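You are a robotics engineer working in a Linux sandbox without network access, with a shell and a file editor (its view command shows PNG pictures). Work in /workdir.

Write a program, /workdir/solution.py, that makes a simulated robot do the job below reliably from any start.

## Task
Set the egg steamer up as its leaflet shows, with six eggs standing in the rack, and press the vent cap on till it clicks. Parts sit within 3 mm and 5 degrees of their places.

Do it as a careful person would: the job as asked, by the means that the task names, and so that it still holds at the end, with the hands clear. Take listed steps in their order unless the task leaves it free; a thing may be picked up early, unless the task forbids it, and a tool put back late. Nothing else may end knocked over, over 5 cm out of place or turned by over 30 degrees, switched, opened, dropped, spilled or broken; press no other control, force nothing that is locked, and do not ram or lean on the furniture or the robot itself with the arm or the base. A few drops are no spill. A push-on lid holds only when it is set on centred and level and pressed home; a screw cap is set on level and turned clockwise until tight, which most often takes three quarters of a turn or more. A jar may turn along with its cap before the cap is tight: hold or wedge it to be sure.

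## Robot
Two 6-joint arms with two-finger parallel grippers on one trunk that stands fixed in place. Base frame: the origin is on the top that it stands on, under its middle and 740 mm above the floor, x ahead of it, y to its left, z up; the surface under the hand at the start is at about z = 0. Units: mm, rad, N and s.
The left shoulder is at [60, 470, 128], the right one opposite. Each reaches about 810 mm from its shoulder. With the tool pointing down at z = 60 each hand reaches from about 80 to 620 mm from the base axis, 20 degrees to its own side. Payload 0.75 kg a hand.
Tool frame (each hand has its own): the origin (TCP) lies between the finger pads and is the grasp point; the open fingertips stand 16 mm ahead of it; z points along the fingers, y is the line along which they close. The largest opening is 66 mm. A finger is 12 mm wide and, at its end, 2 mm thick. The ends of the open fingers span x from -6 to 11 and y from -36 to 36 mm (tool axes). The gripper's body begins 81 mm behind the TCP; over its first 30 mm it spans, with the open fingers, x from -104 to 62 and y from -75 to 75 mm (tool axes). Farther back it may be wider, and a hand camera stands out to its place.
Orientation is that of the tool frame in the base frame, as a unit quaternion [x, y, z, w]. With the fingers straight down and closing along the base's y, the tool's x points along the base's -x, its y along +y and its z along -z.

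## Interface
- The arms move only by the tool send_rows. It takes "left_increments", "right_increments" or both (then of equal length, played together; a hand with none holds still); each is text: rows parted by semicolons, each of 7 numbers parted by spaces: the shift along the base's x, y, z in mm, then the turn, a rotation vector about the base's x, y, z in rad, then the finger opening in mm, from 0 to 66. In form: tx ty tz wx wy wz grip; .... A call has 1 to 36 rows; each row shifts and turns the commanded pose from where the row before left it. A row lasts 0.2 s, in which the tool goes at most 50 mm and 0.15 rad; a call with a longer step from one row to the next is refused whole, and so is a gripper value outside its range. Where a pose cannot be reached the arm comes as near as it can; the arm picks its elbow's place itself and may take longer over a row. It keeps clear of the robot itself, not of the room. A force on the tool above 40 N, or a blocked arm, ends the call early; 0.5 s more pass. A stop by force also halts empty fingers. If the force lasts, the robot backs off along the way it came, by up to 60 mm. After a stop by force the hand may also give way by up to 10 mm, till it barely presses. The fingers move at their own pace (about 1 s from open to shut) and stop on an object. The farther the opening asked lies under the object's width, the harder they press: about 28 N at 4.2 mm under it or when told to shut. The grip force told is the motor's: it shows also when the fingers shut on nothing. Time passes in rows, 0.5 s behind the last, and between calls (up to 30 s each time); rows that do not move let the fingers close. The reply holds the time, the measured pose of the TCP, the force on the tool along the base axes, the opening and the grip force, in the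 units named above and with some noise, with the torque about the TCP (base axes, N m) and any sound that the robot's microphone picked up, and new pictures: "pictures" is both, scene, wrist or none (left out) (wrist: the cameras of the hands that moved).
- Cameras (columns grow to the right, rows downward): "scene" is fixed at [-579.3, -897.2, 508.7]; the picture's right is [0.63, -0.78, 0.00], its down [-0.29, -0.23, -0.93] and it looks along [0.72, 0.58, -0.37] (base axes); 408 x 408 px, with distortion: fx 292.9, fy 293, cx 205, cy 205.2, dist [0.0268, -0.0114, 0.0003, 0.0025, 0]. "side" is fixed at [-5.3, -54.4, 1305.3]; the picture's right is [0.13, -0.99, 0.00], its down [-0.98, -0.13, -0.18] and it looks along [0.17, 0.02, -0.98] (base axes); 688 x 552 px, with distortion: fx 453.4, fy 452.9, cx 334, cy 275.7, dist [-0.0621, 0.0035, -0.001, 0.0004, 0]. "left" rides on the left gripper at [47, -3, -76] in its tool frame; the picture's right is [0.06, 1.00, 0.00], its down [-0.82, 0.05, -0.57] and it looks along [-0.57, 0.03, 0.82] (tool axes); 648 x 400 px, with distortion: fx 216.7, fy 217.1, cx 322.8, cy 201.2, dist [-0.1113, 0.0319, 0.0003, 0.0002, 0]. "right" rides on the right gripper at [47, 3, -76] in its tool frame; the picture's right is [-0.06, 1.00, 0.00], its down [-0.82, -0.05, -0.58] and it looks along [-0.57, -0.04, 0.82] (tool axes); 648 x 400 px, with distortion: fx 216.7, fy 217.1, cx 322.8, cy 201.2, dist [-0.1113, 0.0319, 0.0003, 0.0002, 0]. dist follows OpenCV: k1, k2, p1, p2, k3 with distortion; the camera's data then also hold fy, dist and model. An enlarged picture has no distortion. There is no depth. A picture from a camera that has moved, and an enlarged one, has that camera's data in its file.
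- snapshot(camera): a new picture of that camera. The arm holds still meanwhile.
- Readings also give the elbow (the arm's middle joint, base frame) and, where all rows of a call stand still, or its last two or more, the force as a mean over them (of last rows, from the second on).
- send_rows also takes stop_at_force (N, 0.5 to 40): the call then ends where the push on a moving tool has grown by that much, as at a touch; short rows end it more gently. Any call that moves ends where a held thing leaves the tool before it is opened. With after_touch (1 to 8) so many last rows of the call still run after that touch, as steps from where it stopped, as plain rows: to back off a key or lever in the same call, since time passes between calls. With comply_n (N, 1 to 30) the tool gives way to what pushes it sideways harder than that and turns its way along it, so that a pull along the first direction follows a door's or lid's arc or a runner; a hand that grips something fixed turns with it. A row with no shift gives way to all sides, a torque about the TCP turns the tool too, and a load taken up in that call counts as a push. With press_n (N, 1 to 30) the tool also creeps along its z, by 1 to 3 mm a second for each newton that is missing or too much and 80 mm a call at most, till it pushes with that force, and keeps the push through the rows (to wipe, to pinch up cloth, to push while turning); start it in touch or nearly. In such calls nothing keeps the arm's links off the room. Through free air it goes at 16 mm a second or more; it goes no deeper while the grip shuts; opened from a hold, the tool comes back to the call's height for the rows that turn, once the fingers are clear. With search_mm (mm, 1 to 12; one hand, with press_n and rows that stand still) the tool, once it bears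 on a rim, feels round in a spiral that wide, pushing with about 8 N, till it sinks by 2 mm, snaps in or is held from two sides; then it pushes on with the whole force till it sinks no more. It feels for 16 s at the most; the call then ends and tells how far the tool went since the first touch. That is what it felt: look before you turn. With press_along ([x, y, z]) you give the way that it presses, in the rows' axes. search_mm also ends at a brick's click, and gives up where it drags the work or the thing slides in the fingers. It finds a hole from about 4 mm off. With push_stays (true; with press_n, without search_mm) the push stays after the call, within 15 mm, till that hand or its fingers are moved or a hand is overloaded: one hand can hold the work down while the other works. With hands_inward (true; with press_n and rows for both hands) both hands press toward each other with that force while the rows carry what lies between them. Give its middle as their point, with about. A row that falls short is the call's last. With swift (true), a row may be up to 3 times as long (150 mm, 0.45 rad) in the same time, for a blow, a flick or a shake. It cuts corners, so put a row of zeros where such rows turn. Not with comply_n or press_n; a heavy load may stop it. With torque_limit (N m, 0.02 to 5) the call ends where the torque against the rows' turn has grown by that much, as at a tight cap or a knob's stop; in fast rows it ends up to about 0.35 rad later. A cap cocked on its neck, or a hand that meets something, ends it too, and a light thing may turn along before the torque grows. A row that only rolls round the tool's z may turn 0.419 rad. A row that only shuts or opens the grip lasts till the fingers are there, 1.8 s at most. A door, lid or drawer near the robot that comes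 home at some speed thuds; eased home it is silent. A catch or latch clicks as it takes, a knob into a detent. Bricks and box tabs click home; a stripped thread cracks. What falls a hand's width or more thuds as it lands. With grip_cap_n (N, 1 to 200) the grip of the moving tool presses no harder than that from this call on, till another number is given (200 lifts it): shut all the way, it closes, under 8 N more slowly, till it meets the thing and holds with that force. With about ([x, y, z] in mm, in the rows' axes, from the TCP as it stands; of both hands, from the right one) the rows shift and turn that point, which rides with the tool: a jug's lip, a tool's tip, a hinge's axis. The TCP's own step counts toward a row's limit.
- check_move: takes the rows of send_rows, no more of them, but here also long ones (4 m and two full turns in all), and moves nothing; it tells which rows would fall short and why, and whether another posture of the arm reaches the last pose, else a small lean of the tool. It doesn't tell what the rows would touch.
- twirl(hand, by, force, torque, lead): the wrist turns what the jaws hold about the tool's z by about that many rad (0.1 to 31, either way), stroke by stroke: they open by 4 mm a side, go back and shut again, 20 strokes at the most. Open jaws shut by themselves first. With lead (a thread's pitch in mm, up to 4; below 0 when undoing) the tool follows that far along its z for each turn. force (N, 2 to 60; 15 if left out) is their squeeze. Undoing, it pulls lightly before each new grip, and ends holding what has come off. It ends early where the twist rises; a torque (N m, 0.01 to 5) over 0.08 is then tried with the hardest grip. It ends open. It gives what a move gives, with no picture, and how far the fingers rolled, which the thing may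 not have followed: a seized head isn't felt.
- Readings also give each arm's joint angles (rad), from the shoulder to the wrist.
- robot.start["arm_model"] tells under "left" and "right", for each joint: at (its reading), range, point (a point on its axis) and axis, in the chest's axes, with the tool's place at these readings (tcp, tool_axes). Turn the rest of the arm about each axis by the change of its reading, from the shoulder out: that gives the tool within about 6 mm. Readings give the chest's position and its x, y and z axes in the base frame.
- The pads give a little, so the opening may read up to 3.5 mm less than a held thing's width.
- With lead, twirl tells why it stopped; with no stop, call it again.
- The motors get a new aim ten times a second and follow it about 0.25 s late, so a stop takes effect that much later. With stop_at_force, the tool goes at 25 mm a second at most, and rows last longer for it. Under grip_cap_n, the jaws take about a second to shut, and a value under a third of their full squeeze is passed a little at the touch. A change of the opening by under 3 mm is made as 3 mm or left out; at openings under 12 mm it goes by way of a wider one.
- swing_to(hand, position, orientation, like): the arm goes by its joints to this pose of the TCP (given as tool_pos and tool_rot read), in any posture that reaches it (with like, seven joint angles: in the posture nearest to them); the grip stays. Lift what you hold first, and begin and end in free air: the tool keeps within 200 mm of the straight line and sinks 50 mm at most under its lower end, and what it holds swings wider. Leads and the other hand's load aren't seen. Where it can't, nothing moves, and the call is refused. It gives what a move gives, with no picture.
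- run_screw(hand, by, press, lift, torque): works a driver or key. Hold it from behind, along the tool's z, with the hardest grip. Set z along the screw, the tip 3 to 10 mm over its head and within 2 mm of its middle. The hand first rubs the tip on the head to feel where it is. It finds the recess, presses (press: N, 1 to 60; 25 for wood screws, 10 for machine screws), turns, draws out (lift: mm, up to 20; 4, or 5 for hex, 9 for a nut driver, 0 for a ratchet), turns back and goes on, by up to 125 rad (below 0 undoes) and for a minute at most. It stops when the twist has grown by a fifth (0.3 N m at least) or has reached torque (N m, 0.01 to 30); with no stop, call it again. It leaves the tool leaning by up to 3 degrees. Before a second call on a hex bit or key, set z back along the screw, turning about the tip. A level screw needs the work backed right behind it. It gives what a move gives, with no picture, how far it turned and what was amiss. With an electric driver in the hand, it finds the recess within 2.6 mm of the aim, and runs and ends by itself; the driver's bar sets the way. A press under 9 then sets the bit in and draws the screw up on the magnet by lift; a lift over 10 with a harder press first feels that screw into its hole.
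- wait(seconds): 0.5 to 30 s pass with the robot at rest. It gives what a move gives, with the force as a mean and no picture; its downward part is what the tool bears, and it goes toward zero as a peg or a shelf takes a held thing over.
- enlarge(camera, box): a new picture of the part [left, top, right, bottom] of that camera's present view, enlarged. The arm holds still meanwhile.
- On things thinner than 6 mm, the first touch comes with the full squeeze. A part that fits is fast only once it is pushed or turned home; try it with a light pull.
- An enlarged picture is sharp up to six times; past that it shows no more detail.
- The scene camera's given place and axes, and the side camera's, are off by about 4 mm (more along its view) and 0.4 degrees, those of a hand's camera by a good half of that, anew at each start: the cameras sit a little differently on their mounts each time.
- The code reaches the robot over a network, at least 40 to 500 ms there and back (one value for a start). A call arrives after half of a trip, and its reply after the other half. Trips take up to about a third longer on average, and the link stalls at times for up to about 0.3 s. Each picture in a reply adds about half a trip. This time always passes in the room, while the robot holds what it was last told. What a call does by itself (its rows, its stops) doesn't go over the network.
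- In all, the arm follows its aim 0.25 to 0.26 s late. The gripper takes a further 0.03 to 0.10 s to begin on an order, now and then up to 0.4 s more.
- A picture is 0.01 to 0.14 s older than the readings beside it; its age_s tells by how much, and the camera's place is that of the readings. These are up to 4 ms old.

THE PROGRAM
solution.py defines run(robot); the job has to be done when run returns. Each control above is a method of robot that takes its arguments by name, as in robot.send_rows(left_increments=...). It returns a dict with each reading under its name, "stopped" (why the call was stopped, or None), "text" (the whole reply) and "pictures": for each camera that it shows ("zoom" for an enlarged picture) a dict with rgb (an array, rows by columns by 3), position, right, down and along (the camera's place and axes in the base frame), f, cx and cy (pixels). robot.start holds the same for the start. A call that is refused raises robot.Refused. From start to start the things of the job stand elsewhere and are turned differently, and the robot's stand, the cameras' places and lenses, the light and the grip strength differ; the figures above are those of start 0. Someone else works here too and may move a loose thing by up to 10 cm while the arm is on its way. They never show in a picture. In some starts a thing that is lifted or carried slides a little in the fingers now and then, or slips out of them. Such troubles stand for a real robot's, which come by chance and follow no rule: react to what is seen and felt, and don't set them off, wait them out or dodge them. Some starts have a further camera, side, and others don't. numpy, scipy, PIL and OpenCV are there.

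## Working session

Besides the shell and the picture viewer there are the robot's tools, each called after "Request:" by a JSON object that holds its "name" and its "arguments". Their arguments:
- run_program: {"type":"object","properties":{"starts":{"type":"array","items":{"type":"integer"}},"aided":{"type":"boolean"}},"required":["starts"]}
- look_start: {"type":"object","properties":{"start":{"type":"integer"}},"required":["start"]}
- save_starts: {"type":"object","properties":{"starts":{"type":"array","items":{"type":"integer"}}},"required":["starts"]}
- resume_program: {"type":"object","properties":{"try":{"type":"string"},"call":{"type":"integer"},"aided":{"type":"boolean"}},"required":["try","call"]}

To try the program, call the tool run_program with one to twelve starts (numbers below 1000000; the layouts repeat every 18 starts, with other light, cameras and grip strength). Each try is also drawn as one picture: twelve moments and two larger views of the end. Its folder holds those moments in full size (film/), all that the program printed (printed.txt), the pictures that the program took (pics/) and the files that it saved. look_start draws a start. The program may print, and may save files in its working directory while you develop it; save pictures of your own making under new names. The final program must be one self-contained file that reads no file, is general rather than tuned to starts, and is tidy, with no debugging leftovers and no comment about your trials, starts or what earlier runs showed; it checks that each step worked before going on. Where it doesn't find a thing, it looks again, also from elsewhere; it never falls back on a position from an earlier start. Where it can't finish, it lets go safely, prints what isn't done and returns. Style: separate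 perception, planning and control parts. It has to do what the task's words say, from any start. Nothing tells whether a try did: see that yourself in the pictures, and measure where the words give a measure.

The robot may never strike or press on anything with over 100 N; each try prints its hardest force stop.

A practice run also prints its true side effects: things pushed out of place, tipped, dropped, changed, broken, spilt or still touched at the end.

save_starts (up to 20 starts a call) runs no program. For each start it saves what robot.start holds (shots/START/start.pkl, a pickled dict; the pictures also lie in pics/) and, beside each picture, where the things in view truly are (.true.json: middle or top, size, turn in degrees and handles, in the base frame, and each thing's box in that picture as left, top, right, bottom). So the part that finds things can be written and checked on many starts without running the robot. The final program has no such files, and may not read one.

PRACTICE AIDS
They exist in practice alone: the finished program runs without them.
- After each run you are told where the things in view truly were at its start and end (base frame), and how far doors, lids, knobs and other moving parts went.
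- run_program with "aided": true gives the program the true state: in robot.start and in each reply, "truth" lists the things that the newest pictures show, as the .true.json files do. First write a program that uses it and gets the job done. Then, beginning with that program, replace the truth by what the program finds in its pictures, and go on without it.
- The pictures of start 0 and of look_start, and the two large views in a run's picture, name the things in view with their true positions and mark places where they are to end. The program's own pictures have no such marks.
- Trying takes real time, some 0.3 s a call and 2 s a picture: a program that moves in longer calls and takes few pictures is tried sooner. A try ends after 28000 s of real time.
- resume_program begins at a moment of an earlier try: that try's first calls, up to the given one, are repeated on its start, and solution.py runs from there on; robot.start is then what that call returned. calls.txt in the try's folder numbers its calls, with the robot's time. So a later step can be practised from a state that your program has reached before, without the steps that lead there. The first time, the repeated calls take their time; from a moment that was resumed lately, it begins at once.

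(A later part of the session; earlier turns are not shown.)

```bash
cd /workdir && wc -l src/* && cat build.sh
```

```text
  113 src/00_geometry.py
  283 src/10_models.py
  195 src/20_fitting.py
  129 src/22_finding.py
  283 src/25_world.py
  189 src/30_eyes.py
  334 src/40_planning.py
  122 src/50_control.py
  373 src/60_job.py
 2021 total
#!/bin/bash
# build.sh [extra files]: concatenates src parts (and dev extras) into solution.py / dev/sol.py
cd /workdir
cat src/[0-9]*.py > dev/sol.py
cat src/[0-9]*.py "$@" > solution.py
```

```bash
cd /workdir && cat src/00_geometry.py src/10_models.py
```

```text
"""Set the egg steamer up as its leaflet shows.

Order of work: water dish, egg rack, six eggs, clear collar, upper tier, two
omelette cups, lid, vent cap (pressed on until it clicks).

The file has five parts:
  models      shapes of the steamer's parts, of the hand and of the arm
  perception  finds parts in pictures and fits their edges; one Kalman filter
              holds their poses together with the errors of arms and cameras
  planning    chooses hand, grasp and path, free of collisions
  control     moves the soft arms to within a millimetre and works the fingers
  job         picks, places and checks each part, and recovers from mishaps

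Lengths are in mm, angles in rad. A pose is a 4 x 4 matrix. A twist is a shift
and a rotation vector, six numbers, taken about a stated point.
"""
import contextlib
import itertools
from collections import Counter
from dataclasses import dataclass

import cv2
import numpy as np
from scipy.spatial.transform import Rotation

UP = np.array([0.0, 0.0, 1.0])


def pose(rotation=None, origin=(0, 0, 0)):
    out = np.eye(4)
    if rotation is not None:
        out[:3, :3] = rotation
    out[:3, 3] = origin
    return out


def inverse(frame):
    back = frame[:3, :3].T
    return pose(back, -back @ frame[:3, 3])


def apply(frame, points):
    return np.asarray(points) @ frame[:3, :3].T + frame[:3, 3]


def turn(vector):
    return cv2.Rodrigues(np.array(vector, float))[0]


def turn_y(angle):
    c, s = np.cos(angle), np.sin(angle)
    return np.array([[c, 0, s], [0, 1, 0], [-s, 0, c]])


def turn_z(angle):
    c, s = np.cos(angle), np.sin(angle)
    return np.array([[c, -s, 0], [s, c, 0], [0, 0, 1]])


def nudged(frame, twist):
    """The frame moved by a twist about its own origin, in its parent's axes."""
    return pose(turn(twist[3:]) @ frame[:3, :3], frame[:3, 3] + twist[:3])


def shifted(frame, shift):
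    return pose(frame[:3, :3], frame[:3, 3] + shift)


def twist_between(start, end):
    spin = Rotation.from_matrix(end[:3, :3] @ start[:3, :3].T).as_rotvec()
    return np.r_[end[:3, 3] - start[:3, 3], spin]


def lever(about, point):
    """Matrix that restates a twist about one point as a twist about another."""
    x, y, z = np.asarray(point, float) - about
    out = np.eye(6)
    out[:3, 3:] = [[0, z, -y], [-z, 0, x], [y, -x, 0]]
    return out


def in_parent_axes(frame):
    """Matrix that restates a twist in the frame's axes in those of its parent."""
    return np.kron(np.eye(2), frame[:3, :3])


def spread(across, up, tilt, yaw):
    """Covariance of a twist from its standard deviations."""
    return np.diag(np.square([across, across, up, tilt, tilt, yaw]))


def unit(vectors):
    return vectors / (np.linalg.norm(vectors, axis=-1, keepdims=True) + 1e-12)


def wrapped(angle, period=2 * np.pi):
    return (angle + period / 2) % period - period / 2


def heading(frame):
    return np.arctan2(frame[1, 0], frame[0, 0])


def lean(frame):
    """Angle between the frame's z axis and the vertical."""
    return np.arccos(np.clip(frame[2, 2], -1, 1))


def distance(a, b):
    """Horizontal distance between two poses."""
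    return np.hypot(*(a[:2, 3] - b[:2, 3]))


# =============================================================================
# Models
# =============================================================================

STACK_CORE = (64.0, 34.0)   # all the stacked parts are offsets of this rectangle


def ring(radius, z, core=(0, 0), at=(0, 0), step=3.0):
    """Points and tangents (n x 6) of a level outline, `radius` outside a rectangle."""
    points, normals = [], []
    for quarter, signs in enumerate(((1, 1), (-1, 1), (-1, -1), (1, -1))):
        count = max(4, int(radius * np.pi / 2 / step))
        angles = (quarter + (np.arange(count) + 0.5) / count) * np.pi / 2
        outward = np.c_[np.cos(angles), np.sin(angles)]
        corner = np.multiply(signs, core)
        points.append(corner + radius * outward)
        normals.append(outward)
        side = turn_z((quarter + 1) * np.pi / 2)[:2, :2]
        along = np.arange(step / 2, 2 * core[quarter % 2], step)
        points.append(corner + radius * side[:, 0] + along[:, None] * side[:, 1])
        normals.append(np.tile(side[:, 0], (len(along), 1)))
    points, normals = np.vstack(points) + at, np.vstack(normals)
    zeros = np.zeros(len(points))
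    return np.c_[points, zeros + z, -normals[:, 1], normals[:, 0], zeros]


def rim(radius, z):
    return ring(radius, z, STACK_CORE, step=4.0)


def line(start, end, step=1.5):
    """Points and tangents (n x 6) of a straight edge."""
    start, span = np.array(start, float), np.subtract(end, start)
    count = max(2, int(np.linalg.norm(span) / step))
    points = start + (np.arange(count)[:, None] + 0.5) / count * span
    return np.c_[points, np.tile(unit(span), (count, 1))]


class Solid:
    """A profile of (offset, height) corners swept round a rectangle or an axis."""

    CELL, BORDER = 0.25, 25.0

    def __init__(self, profile, core=(0, 0), holes=(), clear=False):
        self.profile = np.array(profile, float)
        self.core, self.holes, self.clear = core, holes, clear
        self.low = self.profile.min(0) - self.BORDER
        self.high = self.profile.max(0) + self.BORDER
        cells = np.ceil((self.high - self.low) / self.CELL).astype(int) + 1
        inside = np.zeros(cells[::-1], np.uint8)
        corners = np.round((self.profile - self.low) / self.CELL).astype(np.int32)
        cv2.fillPoly(inside, [corners], 1)
        outward, inward = (cv2.distanceTransform(mask, cv2.DIST_L2, 5)
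                           for mask in (1 - inside, inside))
        self.field = (outward - inward) * self.CELL

    def clearance(self, points):
        """Signed distance of points from the surface, below zero inside."""
        x = np.abs(points[..., 0]) - self.core[0]
        y = np.abs(points[..., 1]) - self.core[1]
        offset = np.hypot(np.maximum(x, 0), np.maximum(y, 0))
        u = np.clip(offset, self.low[0], self.high[0])
        v = np.clip(points[..., 2], self.low[1], self.high[1])
        gap = self.field[((v - self.low[1]) / self.CELL + 0.5).astype(int),
                         ((u - self.low[0]) / self.CELL + 0.5).astype(int)]
        gap = gap + np.hypot(offset - u, points[..., 2] - v)
        for hole_x, hole_y, radius in self.holes:
            gap = np.maximum(gap, radius - np.hypot(points[..., 0] - hole_x,
                                                    points[..., 1] - hole_y))
        return gap


def block(radius, bottom, top, **rest):
    return Solid([(-9, bottom), (radius, bottom), (radius, top), (-9, top)], **rest)


def lathe_outline(profile, eye):
    """Silhouette (n x 6) of a turned surface as seen from `eye`."""
    middle = (profile[1:] + profile[:-1]) / 2
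    slope = unit(np.diff(profile, axis=0))
    angles = np.linspace(0, 2 * np.pi, 72, endpoint=False)
    outward = np.c_[np.cos(angles), np.sin(angles), np.zeros(len(angles))]
    points = middle[:, None, :1] * outward + middle[:, None, 1:] * UP
    normals = slope[:, None, 1:] * outward - slope[:, None, :1] * UP
    facing = ((eye - points) * normals).sum(-1)
    found = []
    for axis in (0, 1):
        following = np.roll(facing, -1, axis)
        crossing = facing * following < 0
        if axis == 0:
            crossing[-1] = False
        share = (facing[crossing] / (facing - following)[crossing])[:, None]
        point, normal = (a[crossing] + share * (np.roll(a, -1, axis) - a)[crossing]
                         for a in (points, normals))
        found.append(np.c_[point, unit(np.cross(normal, point - eye))])
    return np.vstack(found)


class Kind:
    """Shape and look of one sort of part, in its own frame with z up."""

    def __init__(self, name, solids, edges=(), lathes=(), count=1):
        self.name, self.solids, self.count = name, solids, count
        self.edges = np.vstack(edges) if edges else np.zeros((0, 6))
        self.lathes = [np.array(profile, float) for profile in lathes]
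        self.round = solids[0].core == (0, 0)
        self.skin = np.vstack([ring(max(radius, 1), z, solid.core, step=14)[:, :3]
                               for solid in solids for radius, z in self._corners(solid)])
        self.bottom, self.top = self.skin[:, 2].min(), self.skin[:, 2].max()
        self.radius = np.hypot(*self.skin[:, :2].T).max()
        self.half_size = self.skin[:, :2].max(0)

    @staticmethod
    def _corners(solid):
        return solid.profile[::max(1, len(solid.profile) // 8)]

    def outline(self, eye):
        """All edges (n x 6) that may show from `eye`, hidden ones included."""
        return np.vstack([self.edges] + [lathe_outline(p, eye) for p in self.lathes])

    def clearance(self, points, opaque_only=False):
        gaps = [s.clearance(points) for s in self.solids if not (opaque_only and s.clear)]
        return np.min(gaps, 0) if gaps else np.full(points.shape[:-1], np.inf)


def egg_profile():
    angles = np.linspace(-np.pi / 2, np.pi / 2, 37)
    return np.c_[21.5 * np.cos(angles), np.where(angles < 0, 25.5, 30.5) * np.sin(angles)]


def wall(radius, bottom, top):
    return np.linspace((radius, bottom), (radius, top), int(top - bottom))


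RACK_HOLES = [(x, y) for x in (0, -59, 59) for y in (-29, 29)]
TIER_HOLES = [(-50, 0), (50, 0)]

BASE = Kind(
    "steamer base",
    [Solid([(-9, 0), (43, 0), (43, 47), (40.5, 51), (36.3, 51), (33.75, 46.5), (33.75, 43),
            (23.7, 43), (22, 40), (22, 20), (-9, 20)], STACK_CORE)],
    [rim(40.5, 51), rim(36.3, 51), rim(23.7, 43), ring(20.3, 20.3, (49.7, 19.7))])
DISH = Kind(
    "water dish",
    [Solid([(-9, 0), (16, 0), (20.5, 19), (18.3, 19), (14.2, 2), (-9, 2)], STACK_CORE)],
    [rim(20.5, 19), rim(18.3, 19), rim(14.2, 2.2)])
RACK = Kind(
    "egg rack",
    [block(29, 0, 3, core=STACK_CORE, holes=[(x, y, 18.7) for x, y in RACK_HOLES]),
     block(2.5, 3, 34, core=(22.5, 0))],
    [rim(29, 3)] + [ring(18.7, 3, at=hole) for hole in RACK_HOLES])
COLLAR = Kind(
    "clear collar",
    [Solid([(30, 0), (32.8, 0), (32.8, 60), (30, 60)], STACK_CORE, clear=True),
     Solid([(32.8, 54.5), (35.3, 54.5), (35.3, 60), (32.8, 60)], STACK_CORE)],
    [rim(35.3, 60), rim(32.8, 60), rim(32.8, 54.5), rim(35.3, 54.5)])
TIER = Kind(
    "upper tier",
    [Solid([(-9, 0), (29, 0), (29, 5), (37.5, 5), (37.5, 15), (35.7, 15), (33.6, 12),
            (33.6, 8), (-9, 8)], STACK_CORE, holes=[(x, y, 25) for x, y in TIER_HOLES]),
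     block(2.5, 8, 35, core=(0, 22.5))],
    [rim(37.5, 15)] + [ring(25, 8, at=hole) for hole in TIER_HOLES]
    + [ring(3.8, 8, at=(x, y)) for x in (-16, 16) for y in (-46, 46)])
LID = Kind(
    "lid",
    [Solid([(30, 0), (33, 0), (33, 24), (18, 38), (-9, 38), (-9, 35), (17, 35), (30, 23)],
           STACK_CORE, clear=True),
     Solid([(-9, 38), (17, 38), (16, 53.7), (8, 53.7), (8, 59), (6, 63), (-9, 63)])],
    [rim(33, 23.8), rim(18, 38), ring(16, 53.7, step=1.5), ring(17, 38, step=1.5),
     ring(4, 63, step=1.0)])
EGG = Kind("egg", [Solid(egg_profile())], lathes=[egg_profile()], count=6)
CUP = Kind(
    "omelette cup",
    [Solid([(-9, 0), (22, 0), (24, 8), (28, 8), (28, 26), (25.3, 26), (20, 3), (-9, 3)])],
    [ring(28, 26, step=2), ring(25.3, 26, step=2)], [wall(28, 10, 25)], count=2)
CAP = Kind(
    "vent cap", [block(15, 0, 16)], [ring(14.3, 16, step=1.5), ring(15, 0.5, step=1.5)],
    [wall(15, 1, 15)])
PARTS = (BASE, DISH, RACK, EGG, COLLAR, TIER, CUP, LID, CAP)

FINGERTIP = np.array([3.0, 0.0, 16.0])      # midway between the fingertips, in the tool frame


def finger_corners(side, opening, back):
    """Corners of a finger's section, `back` behind its tip, in the tool frame."""
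    inner, outer = 0.07 * back, min(2.15 + 0.39 * back, 27)
    return np.array([(x, side * (opening / 2 + y), FINGERTIP[2] - back)
                     for x in (8.2 + 0.214 * back, -1.7 - 0.302 * back) for y in (inner, outer)])


def finger_edges(opening):
    """The fingertips' silhouette (n x 6) in the hand's own camera."""
    edges = []
    for side in (-1, 1):
        tip, root = (finger_corners(side, opening, back) for back in (0, 35))
        edges += [line(tip[1], root[1]), line(tip[2], root[2]), line(tip[0], tip[2], 0.5)[:-5]]
    return np.vstack(edges)


def finger_hulls(opening):
    """Corners of convex pieces that together cover both fingers."""
    hulls = []
    for side in (-1, 1):
        hulls.append(np.vstack([finger_corners(side, opening, back) for back in (0, 55)]))
        hulls.append(np.array([(x, side * (opening / 2 + y), z) for y in (3, 28)
                               for x, z in ((-20, -39), (20, -39), (28, -48), (31, -56),
                                            (24, -76), (-20, -90))]))
    return hulls


def hand_skin(opening):
    """Points on the fingers and the gripper's body, in the tool frame."""
    points = []
    for side, back in itertools.product((-1, 1), (0, 4, 8, 13, 19, 26, 35, 45, 57, 70, 85)):
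        corners = finger_corners(side, opening, back)
        points += [corners, (corners[:2] + corners[2:]) / 2]
    boxes = (((-25, 0, 25), np.linspace(-75, 75, 7), (-81, -110)),      # rail
             ((45, 62), (-10, 10), (-72, -95)),                         # hand camera
             ((-60, -82, -104), (-25, 0, 25), (-95, -140)),             # camera bracket
             ((-35, 35), (-35, 35), (-150, -200)))                      # wrist
    return np.vstack(points + [list(itertools.product(*box)) for box in boxes])


class Linkage:
    """Kinematics of one arm: waist, shoulder, elbow, forearm roll, pitch, tool roll.

    The angles are those of a z-y-y-z-y-z chain that points straight up at zero.
    """

    def __init__(self, start, hand):
        model = start["arm_model"][hand]
        moving = [0, 1, 3, 4, 5, 6]
        chest = np.round(start["chest position"])
        points = np.array(model["point"])[moving] + chest
        self.start_tool = pose(Rotation.from_matrix(np.transpose(model["tool_axes"])).as_matrix(),
                               model["tcp"] + chest)
        self.shoulder = points[1]
        chain = [points[1], points[2], points[4], self.start_tool[:3, 3]]
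        self.lengths = np.linalg.norm(np.diff(chain, axis=0), axis=1)
        self.limits = np.array(model["range"])[moving]
        bias = self.solve(self.start_tool) - np.array(model["at"])[moving]
        self.limits[[1, 2, 4]] += bias[[1, 2, 4], None]

    def frames(self, q):
        """The tool's pose, the joints' axes and a point on each."""
        rotation, point, axes, points = np.eye(3), self.shoulder, [], []
        links = (0, self.lengths[0], self.lengths[1], 0, 0, self.lengths[2])
        for angle, rolls, link in zip(q, (True, False, False, True, False, True), links):
            axes.append(rotation[:, 2 if rolls else 1])
            points.append(point)
            rotation = rotation @ (turn_z(angle) if rolls else turn_y(angle))
            point = point + link * rotation[:, 2]
        return pose(rotation, point), np.array(axes), np.array(points)

    def tool(self, q):
        return self.frames(q)[0]

    def jacobian(self, q):
        """Twist about the tool's origin for a unit turn of each joint."""
        tool, axes, points = self.frames(q)
        return np.vstack([np.cross(axes, tool[:3, 3] - points).T, axes.T])

    def solve(self, tool):
        """Joint angles for a tool pose; out of reach, the arm is stretched toward it."""
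        upper, fore, hand = self.lengths
        x, y, z = tool[:3, 3] - hand * tool[:3, 2] - self.shoulder
        reach = np.hypot(x, y)
        cosine = (reach ** 2 + z ** 2 - upper ** 2 - fore ** 2) / (2 * upper * fore)
        elbow = np.arccos(np.clip(cosine, -1, 1))
        waist = np.arctan2(y, x)
        shoulder = np.arctan2(reach, z) - np.arctan2(fore * np.sin(elbow),
                                                     upper + fore * np.cos(elbow))
        wrist = (turn_z(waist) @ turn_y(shoulder + elbow)).T @ tool[:3, :3]
        return np.array([waist, shoulder, elbow, np.arctan2(wrist[1, 2], wrist[0, 2]),
                         np.arccos(np.clip(wrist[2, 2], -1, 1)),
                         np.arctan2(wrist[2, 1], -wrist[2, 0])])

    def margin(self, q):
        """How far a posture is from the joints' limits and from singular postures."""
        return min((q - self.limits[:, 0]).min(), (self.limits[:, 1] - q).min(),
                   q[2] - 0.2, q[4] - 0.25, 1.9 - abs(q[3]))
```

```bash
cd /workdir && cat src/20_fitting.py src/25_world.py
```

```text
# =============================================================================
# Perception: pictures and edge fitting
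# =============================================================================

def edge_field(rgb, blur=1.0):
    """Colour gradients of a picture (6 channels) and the level of their noise."""
    tones = cv2.GaussianBlur(16 * np.sqrt(rgb.astype(np.float32) + 8), (0, 0), blur)
    gradients = np.dstack([cv2.Sobel(tones, -1, 1, 0), cv2.Sobel(tones, -1, 0, 1)]) / 8
    strength = np.linalg.norm(gradients[::3, ::3], axis=2)
    return gradients, max(1.5, 2.0 * np.median(strength[strength > 0]))


def direction_field(gradients, noise):
    """Edge direction at each pixel as (cos, sin) of twice its angle, faded where weak."""
    gx, gy = gradients[..., :3], gradients[..., 3:]
    field = np.dstack([(gx * gx - gy * gy).sum(2), 2 * (gx * gy).sum(2)])
    return field / (np.linalg.norm(field, axis=2, keepdims=True) + np.float32(2 * noise ** 2))


def doubled(normals):
    """Directions as (cos, sin) of twice their angle, which makes their sign immaterial."""
    return np.c_[normals[:, 0] ** 2 - normals[:, 1] ** 2, 2 * normals.prod(1)]


def sample(image, pixels):
    """Values of an image of any number of channels at a 2-D grid of pixel positions."""
    grid = pixels.astype(np.float32)
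    return np.dstack([cv2.remap(image[..., i:i + 3], grid, None, cv2.INTER_LINEAR)
                      for i in range(0, image.shape[2], 3)])


class Picture:
    """One picture with its lens. `given` is the camera's pose as the robot reads it."""

    def __init__(self, camera, data):
        self.camera, self.rgb = camera, data["rgb"]
        self.size = np.array(self.rgb.shape[1::-1])
        self.focal = np.array([data["f"], data.get("fy", data["f"])])
        self.centre = np.array([data["cx"], data["cy"]])
        self.lens = np.array(data.get("dist", np.zeros(5)), float)
        axes = np.transpose([data["right"], data["down"], data["along"]])
        self.given = pose(Rotation.from_matrix(axes).as_matrix(), data["position"])
        self._edges, self._directions = None, {}

    def project(self, points):
        """Pixels of points given in the camera's frame."""
        flat = np.clip(points[..., :2] / np.maximum(points[..., 2:], 1e-3), -3, 3)
        x, y = flat[..., 0], flat[..., 1]
        k1, k2, p1, p2, k3 = self.lens
        r2 = x * x + y * y
        gain = 1 + r2 * (k1 + r2 * (k2 + r2 * k3))
        bent = np.stack([x * gain + 2 * p1 * x * y + p2 * (r2 + 2 * x * x),
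                         y * gain + p1 * (r2 + 2 * y * y) + 2 * p2 * x * y], -1)
        return bent * self.focal + self.centre

    def shows(self, points, border=3):
        pixels = self.project(points)
        inside = ((pixels > border) & (pixels < self.size - 1 - border)).all(-1)
        return inside & (points[..., 2] > 10)

    @property
    def edges(self):
        if self._edges is None:
            self._edges = edge_field(self.rgb)
        return self._edges

    def directions(self, blur):
        if blur not in self._directions:
            self._directions[blur] = cv2.GaussianBlur(direction_field(*self.edges), (0, 0), blur)
        return self._directions[blur]


@dataclass
class Fit:
    """Result of an edge fit, as a twist of the thing about its origin."""
    twist: np.ndarray       # best guess, prior included
    weight: np.ndarray      # information matrix of the picture alone
    pull: np.ndarray        # information vector of the picture alone
    score: float            # how much of the visible outline lies on edges, 0 to 1
    weakest: float          # the same for those edges whose direction fares worst
    seen: float             # how much of the outline was in view, 0 to 1


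class EdgeFitter:
    """Fits the pose of an outline to the edges of one picture."""

    HYPOTHESES = 6000
    FLOOR = spread(0.12, 0.2, 0.002, 0.001)     # no fit is trusted further than this

    def __init__(self, picture, camera_pose):
        self.picture = picture
        self.to_camera = inverse(camera_pose)

    def fit(self, outline_at, start, prior):
        """`outline_at(pose)` gives the visible edges (n x 6, own frame) and their share."""
        edges, _ = outline_at(start)
        if len(edges) < 12:
            return None
        firmness = np.linalg.inv(prior)
        fits = [self._refine(outline_at, start, firmness, guess)
                for guess in self._search(edges[::len(edges) // 160 + 1], start, prior)]
        return max(filter(None, fits), default=None,
                   key=lambda fit: fit.score - 0.002 * fit.twist @ firmness @ fit.twist)

    def _refine(self, outline_at, start, firmness, twist):
        """Robust least squares on the distances to the nearest edges."""
        for number, window in enumerate((6, 4, 3, 3, 2.5, 2.5)):
            if number in (0, 3):
                edges, seen = outline_at(nudged(start, twist))
                if len(edges) < 12:
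                    return None
            pixels, normals, motion, scale = self._image(edges, nudged(start, twist))
            slopes = np.einsum("ni,nij->nj", normals, motion)
            window = window * np.maximum(1, 0.4 * scale)
            offsets, strength = self._nearest_edges(pixels, normals, window)
            wanted = offsets + slopes @ twist
            variance = (0.3 ** 2 + (0.25 * scale) ** 2) * max(1, len(edges) / 20)
            for _ in range(4):
                misfit = wanted - slopes @ twist
                trust = strength / (1 + (misfit / (0.3 * window)) ** 2) / variance
                weight, pull = (slopes.T * trust) @ slopes, (slopes.T * trust) @ wanted
                twist = np.linalg.solve(weight + firmness, pull)
        matched = strength * np.exp(-(misfit / (0.55 * window)) ** 2)
        by_direction = np.linalg.solve(normals.T @ normals + 0.02 * len(edges) * np.eye(2),
                                       (normals.T * matched) @ normals)
        damping = np.linalg.inv(np.eye(6) + weight @ self.FLOOR)
        return Fit(twist, damping @ weight, damping @ pull, matched.mean(),
                   np.linalg.eigvals(by_direction).real.min(), seen)

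    def _image(self, edges, frame):
        """Pixels, normals, pixel motion for a twist, and pixels per mm of edge points."""
        def pixels_of(points):
            return self.picture.project(apply(self.to_camera, points))

        points = apply(frame, edges[:, :3])
        pixels = pixels_of(points)
        shift = np.stack([pixels_of(points + 0.01 * axis) - pixels for axis in np.eye(3)], -1) * 100
        along = unit(np.einsum("nij,nj->ni", shift, edges[:, 3:] @ frame[:3, :3].T))
        spin = np.cross((points - frame[:3, 3])[:, None], shift)
        scale = self.picture.focal[0] / np.maximum(apply(self.to_camera, points)[:, 2], 10)
        return pixels, np.c_[-along[:, 1], along[:, 0]], np.concatenate([shift, spin], -1), scale

    def _search(self, edges, start, prior):
        """A few promising twists from grids over the prior, from coarse to fine."""
        _, normals, motion, _ = self._image(edges, start)
        root = np.linalg.cholesky(prior)
        effect = np.einsum("ni,nij->nj", normals, motion) @ root / np.sqrt(len(edges))
        _, pixels_per_sigma, modes = np.linalg.svd(effect, full_matrices=False)
        pixels_per_sigma = np.maximum(pixels_per_sigma, 1e-6)
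        to_twist = root @ modes.T / pixels_per_sigma     # from a shift of the outline in pixels

        def ranked(middle, reach, blur):
            steps = np.floor(reach / (1.6 * blur))
            grid = 1.6 * blur * np.array(
                list(itertools.product(*(np.arange(-n, n + 1) for n in steps))))
            pixels, normals, motion, _ = self._image(edges, nudged(start, to_twist @ middle))
            moved = (grid @ (motion @ to_twist).reshape(-1, 6).T).reshape(len(grid), -1, 2)
            field = sample(self.picture.directions(blur), pixels + moved)
            match = field.reshape(len(grid), -1) @ doubled(normals).ravel() / len(edges)
            unlikely = np.square((middle + grid) / pixels_per_sigma).sum(1)
            return middle + grid[np.argsort(0.004 / blur * unlikely - match)]

        reach, coarsest = 3 * pixels_per_sigma, 1.0
        while np.prod(2 * np.floor(reach / (1.6 * coarsest)) + 1) > self.HYPOTHESES:
            coarsest *= 1.5
        guesses, rest = [], ranked(np.zeros(6), reach, coarsest)
        while len(rest) and len(guesses) < (5 if coarsest > 2 else 2):
            best, blur = rest[0], coarsest
            rest = rest[np.abs(rest - best).max(1) > 3.3 * coarsest]
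            while blur > 1.0:
                blur = max(1.0, blur / 1.5 ** 2)
                near = np.where(np.arange(6) < 3, 4.9, 1.7) * blur
                best = ranked(best, np.minimum(reach, near), blur)[0]
            guesses.append(to_twist @ best)
        return guesses

    def _nearest_edges(self, pixels, normals, window):
        """Offset along each normal to the most plausible edge, and that edge's strength."""
        gradients, noise = self.picture.edges
        steps = np.linspace(-1, 1, 21)
        found = sample(gradients, pixels[:, None] + (window[:, None] * steps)[..., None]
                       * normals[:, None])
        nx, ny = normals[:, None, :1], normals[:, None, 1:]
        across = np.linalg.norm(found[..., :3] * nx + found[..., 3:] * ny, axis=2)
        along = np.linalg.norm(found[..., :3] * ny - found[..., 3:] * nx, axis=2)
        before, here, after = across[:, :-2], across[:, 1:-1], across[:, 2:]
        crisp = np.maximum(here - along[:, 1:-1], 0) * ((here >= before) & (here > after))
        strength = crisp ** 2 / (crisp ** 2 + noise ** 2)
        appeal = crisp / (crisp + noise) * np.exp(-1.5 * steps[1:-1] ** 2)
        pick = np.arange(len(pixels)), np.argmax(appeal, 1)
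        curve = np.minimum(before[pick] - 2 * here[pick] + after[pick], -1e-6)
        fine = np.clip(0.5 * (before[pick] - after[pick]) / curve, -1, 1)
        return (steps[1:-1][pick[1]] + 0.1 * fine) * window, strength[pick]


# =============================================================================
# Perception: the estimate of the world
# =============================================================================

class Thing:
    """One part. `local` is its pose in the tool frame of its `holder` (an arm), in the
    frame of the `support` (a thing) on which it is seated, or else in the base frame."""

    def __init__(self, kind, slot):
        self.kind, self.slot = kind, slot
        self.local = self.holder = self.support = None

    def parent_pose(self):
        if self.holder:
            return self.holder.tool()
        return self.support.pose() if self.support else pose()

    def pose(self):
        return self.parent_pose() @ self.local

    def points(self):
        return apply(self.pose(), self.kind.skin)


class ArmEstimate:
    """Where one arm's tool and camera truly are, given its joint readings.

    The errors are slices of the filter's state: offsets of the joints, their sag
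    under gravity, the seat of the arm and of its camera, and a residue that is
    forgotten as the arm travels.
    """

    JOINTS, SAG, MOUNT, CAMERA, RESIDUE = (slice(0, 6), slice(6, 9), slice(9, 15),
                                           slice(15, 21), slice(21, 27))
    RESIDUE_SIGMA = np.array([0.5, 0.5, 0.5, 0.003, 0.003, 0.002])
    SIGMA = np.r_[[0.025] * 6, [0.012] * 3, [1.5] * 3, [0.004] * 3, [2.5] * 3, [0.004] * 3,
                  RESIDUE_SIGMA]

    def __init__(self, start, hand, errors, slot):
        self.linkage = Linkage(start, hand)
        self.errors, self.slot = errors, slot
        given = Picture(hand, start["pictures"][hand]).given
        self.camera_seat = inverse(self.linkage.start_tool) @ given
        self.q = self.linkage.solve(self.linkage.start_tool)
        self.opening = start[hand + "_width"]

    @staticmethod
    def loads(q):
        """Rough gravity torque on the three pitch joints, as a 6 x 3 matrix."""
        upper, fore = np.sin(q[1]), np.sin(q[1] + q[2])
        hand = fore * np.cos(q[4]) + np.cos(q[1] + q[2]) * np.sin(q[4]) * np.cos(q[3])
        loads = np.zeros((6, 3))
        loads[1, 0], loads[2, 1], loads[4, 2] = upper + 0.7 * fore, fore + 0.3 * hand, hand
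        return loads

    def _true_joints(self, q):
        return q + self.errors[self.JOINTS] + self.loads(q) @ self.errors[self.SAG]

    def _mount(self):
        shoulder = pose(origin=self.linkage.shoulder)
        return nudged(shoulder, self.errors[self.MOUNT]) @ inverse(shoulder)

    def tool(self, q=None):
        joints = self._true_joints(self.q if q is None else q)
        return nudged(self._mount() @ self.linkage.tool(joints), self.errors[self.RESIDUE])

    def camera(self, q=None):
        return self.tool(q) @ nudged(self.camera_seat, self.errors[self.CAMERA])

    def solve(self, tool):
        """The joint readings at which the tool truly has this pose."""
        joints = self.linkage.solve(inverse(self._mount()) @ nudged(tool, -self.errors[self.RESIDUE]))
        q = joints
        for _ in range(2):
            q = q + joints - self._true_joints(q)
        return q

    def tool_slopes(self, point):
        """Twist of the tool, about a point, for a unit change of each error."""
        origin = self.tool()[:3, 3]
        joints = lever(origin, point) @ self.linkage.jacobian(self._true_joints(self.q))
        return np.c_[joints, joints @ self.loads(self.q), lever(self.linkage.shoulder, point),
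                     np.zeros((6, 6)), lever(origin, point)]

    def camera_slopes(self, point):
        slopes = self.tool_slopes(point)
        slopes[:, self.CAMERA] = lever(self.camera()[:3, 3], point) @ in_parent_axes(self.tool())
        return slopes


class World:
    """Kalman filter over the errors of arms and fixed cameras and the poses of things."""

    MOST_THINGS = 24
    FIXED_CAMERA_SIGMA = np.array([5, 5, 8, 0.007, 0.007, 0.007])

    def __init__(self, start):
        arm_size = len(ArmEstimate.SIGMA)
        sigmas = np.r_[ArmEstimate.SIGMA, ArmEstimate.SIGMA, self.FIXED_CAMERA_SIGMA,
                       self.FIXED_CAMERA_SIGMA, np.ones(6 * self.MOST_THINGS)]
        self.errors, self.covariance = np.zeros(len(sigmas)), np.diag(sigmas ** 2)
        self.arms = {}
        for number, hand in enumerate(("left", "right")):
            slot = slice(number * arm_size, (number + 1) * arm_size)
            self.arms[hand] = ArmEstimate(start, hand, self.errors[slot], slot)
        slots = [slice(i, i + 6) for i in range(2 * arm_size, len(sigmas), 6)]
        self.fixed_cameras = {"side": slots[0], "scene": slots[1]}
        self.free_slots = slots[2:]
        self.things = []

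    # ---- bookkeeping

    def add(self, kind, frame, doubt):
        thing = Thing(kind, self.free_slots.pop())
        self.things.append(thing)
        self.restart(thing, frame, doubt)
        return thing

    def forget(self, thing):
        self.things.remove(thing)
        self.free_slots.append(thing.slot)

    def restart(self, thing, local, doubt, holder=None, support=None):
        """Give a thing a new pose that owes nothing to earlier pictures."""
        thing.local, thing.holder, thing.support = local, holder, support
        self.covariance[thing.slot], self.covariance[:, thing.slot] = 0, 0
        self.covariance[thing.slot, thing.slot] = doubt

    def loosen(self, thing, doubt):
        self.covariance[thing.slot, thing.slot] += doubt

    def all_of(self, kind):
        return [thing for thing in self.things if thing.kind is kind]

    def loose(self, kind):
        return [thing for thing in self.all_of(kind) if not thing.support]

    def seated(self, kind):
        return [thing for thing in self.all_of(kind) if thing.support]

    def held(self):
        return next((thing for thing in self.things if thing.holder), None)

    def arm_moved(self, hand, q):
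        """Take a new joint reading; the arm's residue fades with the way it has gone."""
        arm = self.arms[hand]
        way = twist_between(arm.linkage.tool(arm.q), arm.linkage.tool(q))
        kept = np.exp(-(np.linalg.norm(way[:3]) + 200 * np.linalg.norm(way[3:])) / 200)
        part = slice(arm.slot.start + arm.RESIDUE.start, arm.slot.stop)
        self.errors[part] *= kept
        self.covariance[part] *= kept
        self.covariance[:, part] *= kept
        self.covariance[part, part] += (1 - kept ** 2) * np.diag(arm.RESIDUE_SIGMA ** 2)
        arm.q = q

    # ---- what a camera sees

    def camera_pose(self, picture):
        if picture.camera in self.arms:
            return self.arms[picture.camera].camera()
        return nudged(picture.given, self.errors[self.fixed_cameras[picture.camera]])

    def behind_fingers(self, hand, points):
        """Which points the fingers hide from the hand's own camera."""
        arm = self.arms[hand]
        to_camera = inverse(arm.camera())
        seen = apply(to_camera, points)
        flat = seen[:, :2] / np.maximum(seen[:, 2:], 1)
        hidden = np.zeros(len(points), bool)
        for corners in finger_hulls(arm.opening):
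            corners = apply(to_camera @ arm.tool(), corners)
            hull = cv2.convexHull(np.float32(corners[:, :2] / np.maximum(corners[:, 2:], 3)))[:, 0]
            sides = unit(np.roll(hull, -1, 0) - hull)
            outside = (flat[:, None] - hull) * np.c_[sides[:, 1], -sides[:, 0]]
            hidden |= outside.sum(2).max(1) < 0.025
        return hidden

    def in_view(self, picture, points, bodies):
        """Which points show in a picture; `bodies` are (kind, pose) pairs that may hide them."""
        camera = self.camera_pose(picture)
        shown = picture.shows(apply(inverse(camera), points))
        if picture.camera in self.arms:
            shown &= ~self.behind_fingers(picture.camera, points)
        steps = np.r_[np.arange(1.5, 30, 1.5), np.arange(30, 150, 2.5)]
        for kind, frame in bodies:
            starts = apply(inverse(frame), points[shown])
            toward = apply(inverse(frame), camera[:3, 3]) - starts
            rays = starts[:, None] + steps[:, None] * unit(toward)[:, None]
            near = ((np.hypot(rays[..., 0], rays[..., 1]) < kind.radius)
                    & (rays[..., 2] > kind.bottom) & (rays[..., 2] < kind.top)
                    & (steps < np.linalg.norm(toward, axis=1)[:, None]))
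            near[near] = kind.clearance(rays[near], opaque_only=True) < -0.6
            shown[shown] = ~near.any(1)
        return shown

    def bodies_near(self, frame, reach, but=None):
        poses = [(thing.kind, thing.pose()) for thing in self.things if thing is not but]
        return [(kind, other) for kind, other in poses
                if distance(other, frame) < reach + kind.radius]

    def visible_outline(self, picture, kind, frame, bodies):
        """The visible edges of a part, and their share of those that face the camera."""
        eye = apply(inverse(frame), self.camera_pose(picture)[:3, 3])
        edges = kind.outline(eye)
        shown = self.in_view(picture, apply(frame, edges[:, :3]), [(kind, frame)] + bodies)
        return edges[shown], shown.mean()

    # ---- measuring

    def _slopes(self, picture, point, thing=None):
        """Twist about `point` of a thing against the camera, for each entry of the state."""
        slopes = np.zeros((6, len(self.errors)))
        if picture.camera in self.arms:
            arm = self.arms[picture.camera]
            slopes[:, arm.slot] = -arm.camera_slopes(point)
        else:
            slopes[:, self.fixed_cameras[picture.camera]] = -lever(picture.given[:3, 3], point)
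        while thing:
            slopes[:, thing.slot] = (lever(thing.pose()[:3, 3], point)
                                     @ in_parent_axes(thing.parent_pose()))
            if thing.holder:
                slopes[:, thing.holder.slot] += thing.holder.tool_slopes(point)
            thing = thing.support
        return slopes

    def _update(self, slopes, weight, pull):
        cross = self.covariance @ slopes.T
        gain = cross @ np.linalg.inv(np.eye(6) + weight @ slopes @ cross)
        self.errors += gain @ pull
        self.covariance -= gain @ weight @ cross.T
        self.covariance = (self.covariance + self.covariance.T) / 2
        for thing in self.things:
            thing.local = nudged(thing.local, self.errors[thing.slot])
            self.errors[thing.slot] = 0

    def _fit(self, picture, outline_at, frame, slopes, doubt=0):
        prior = slopes @ self.covariance @ slopes.T + doubt + EdgeFitter.FLOOR
        return EdgeFitter(picture, self.camera_pose(picture)).fit(outline_at, frame, prior)

    def try_out(self, picture, kind, frame, doubt, thing=None):
        """Fit a part that is guessed to be at a pose, without taking the result in."""
        bodies = self.bodies_near(frame, kind.radius + 70, thing)
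        return self._fit(picture, lambda at: self.visible_outline(picture, kind, at, bodies),
                         frame, self._slopes(picture, frame[:3, 3], thing), doubt)

    def measure(self, picture, thing, doubt=np.zeros((6, 6))):
        """Fit a known thing, allowing for a further doubt about its local pose."""
        axes = in_parent_axes(thing.parent_pose())
        return self.try_out(picture, thing.kind, thing.pose(), axes @ doubt @ axes.T, thing)

    def accept(self, picture, thing, fit):
        self._update(self._slopes(picture, thing.pose()[:3, 3], thing), fit.weight, fit.pull)

    def sight_landmarks(self, picture, things):
        """Learn where a camera is from several things at once, taken as one rigid outline."""
        edges = [np.zeros((0, 6))]
        for thing in things:
            frame = thing.pose()
            local, _ = self.visible_outline(picture, thing.kind, frame, [])
            edges.append(np.c_[apply(frame, local[:, :3]), local[:, 3:] @ frame[:3, :3].T])
        edges = np.vstack(edges)
        if len(edges) < 100:
            return
        middle = pose(origin=edges[:, :3].mean(0))
        edges[:, :3] -= middle[:3, 3]
        nearest = min(things, key=lambda thing: distance(thing.pose(), middle))
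        slopes = self._slopes(picture, middle[:3, 3], nearest)
        fit = self._fit(picture, lambda at: (edges, 1.0), middle, slopes)
        if fit.score > 0.4:
            damping = np.linalg.inv(np.eye(6) + fit.weight @ spread(1.5, 1.5, 0.006, 0.006))
            self._update(slopes, damping @ fit.weight, damping @ fit.pull)

    def sight_fingers(self, picture):
        """Learn how a hand camera sits from where its own fingertips show."""
        arm = self.arms[picture.camera]
        tool, edges = arm.tool(), finger_edges(arm.opening)
        slopes = self._slopes(picture, tool[:3, 3])
        slopes[:, arm.slot] += arm.tool_slopes(tool[:3, 3])
        fit = self._fit(picture, lambda at: (edges, 1.0), tool, slopes)
        if fit.score > 0.55:
            self._update(slopes, fit.weight, fit.pull)
```

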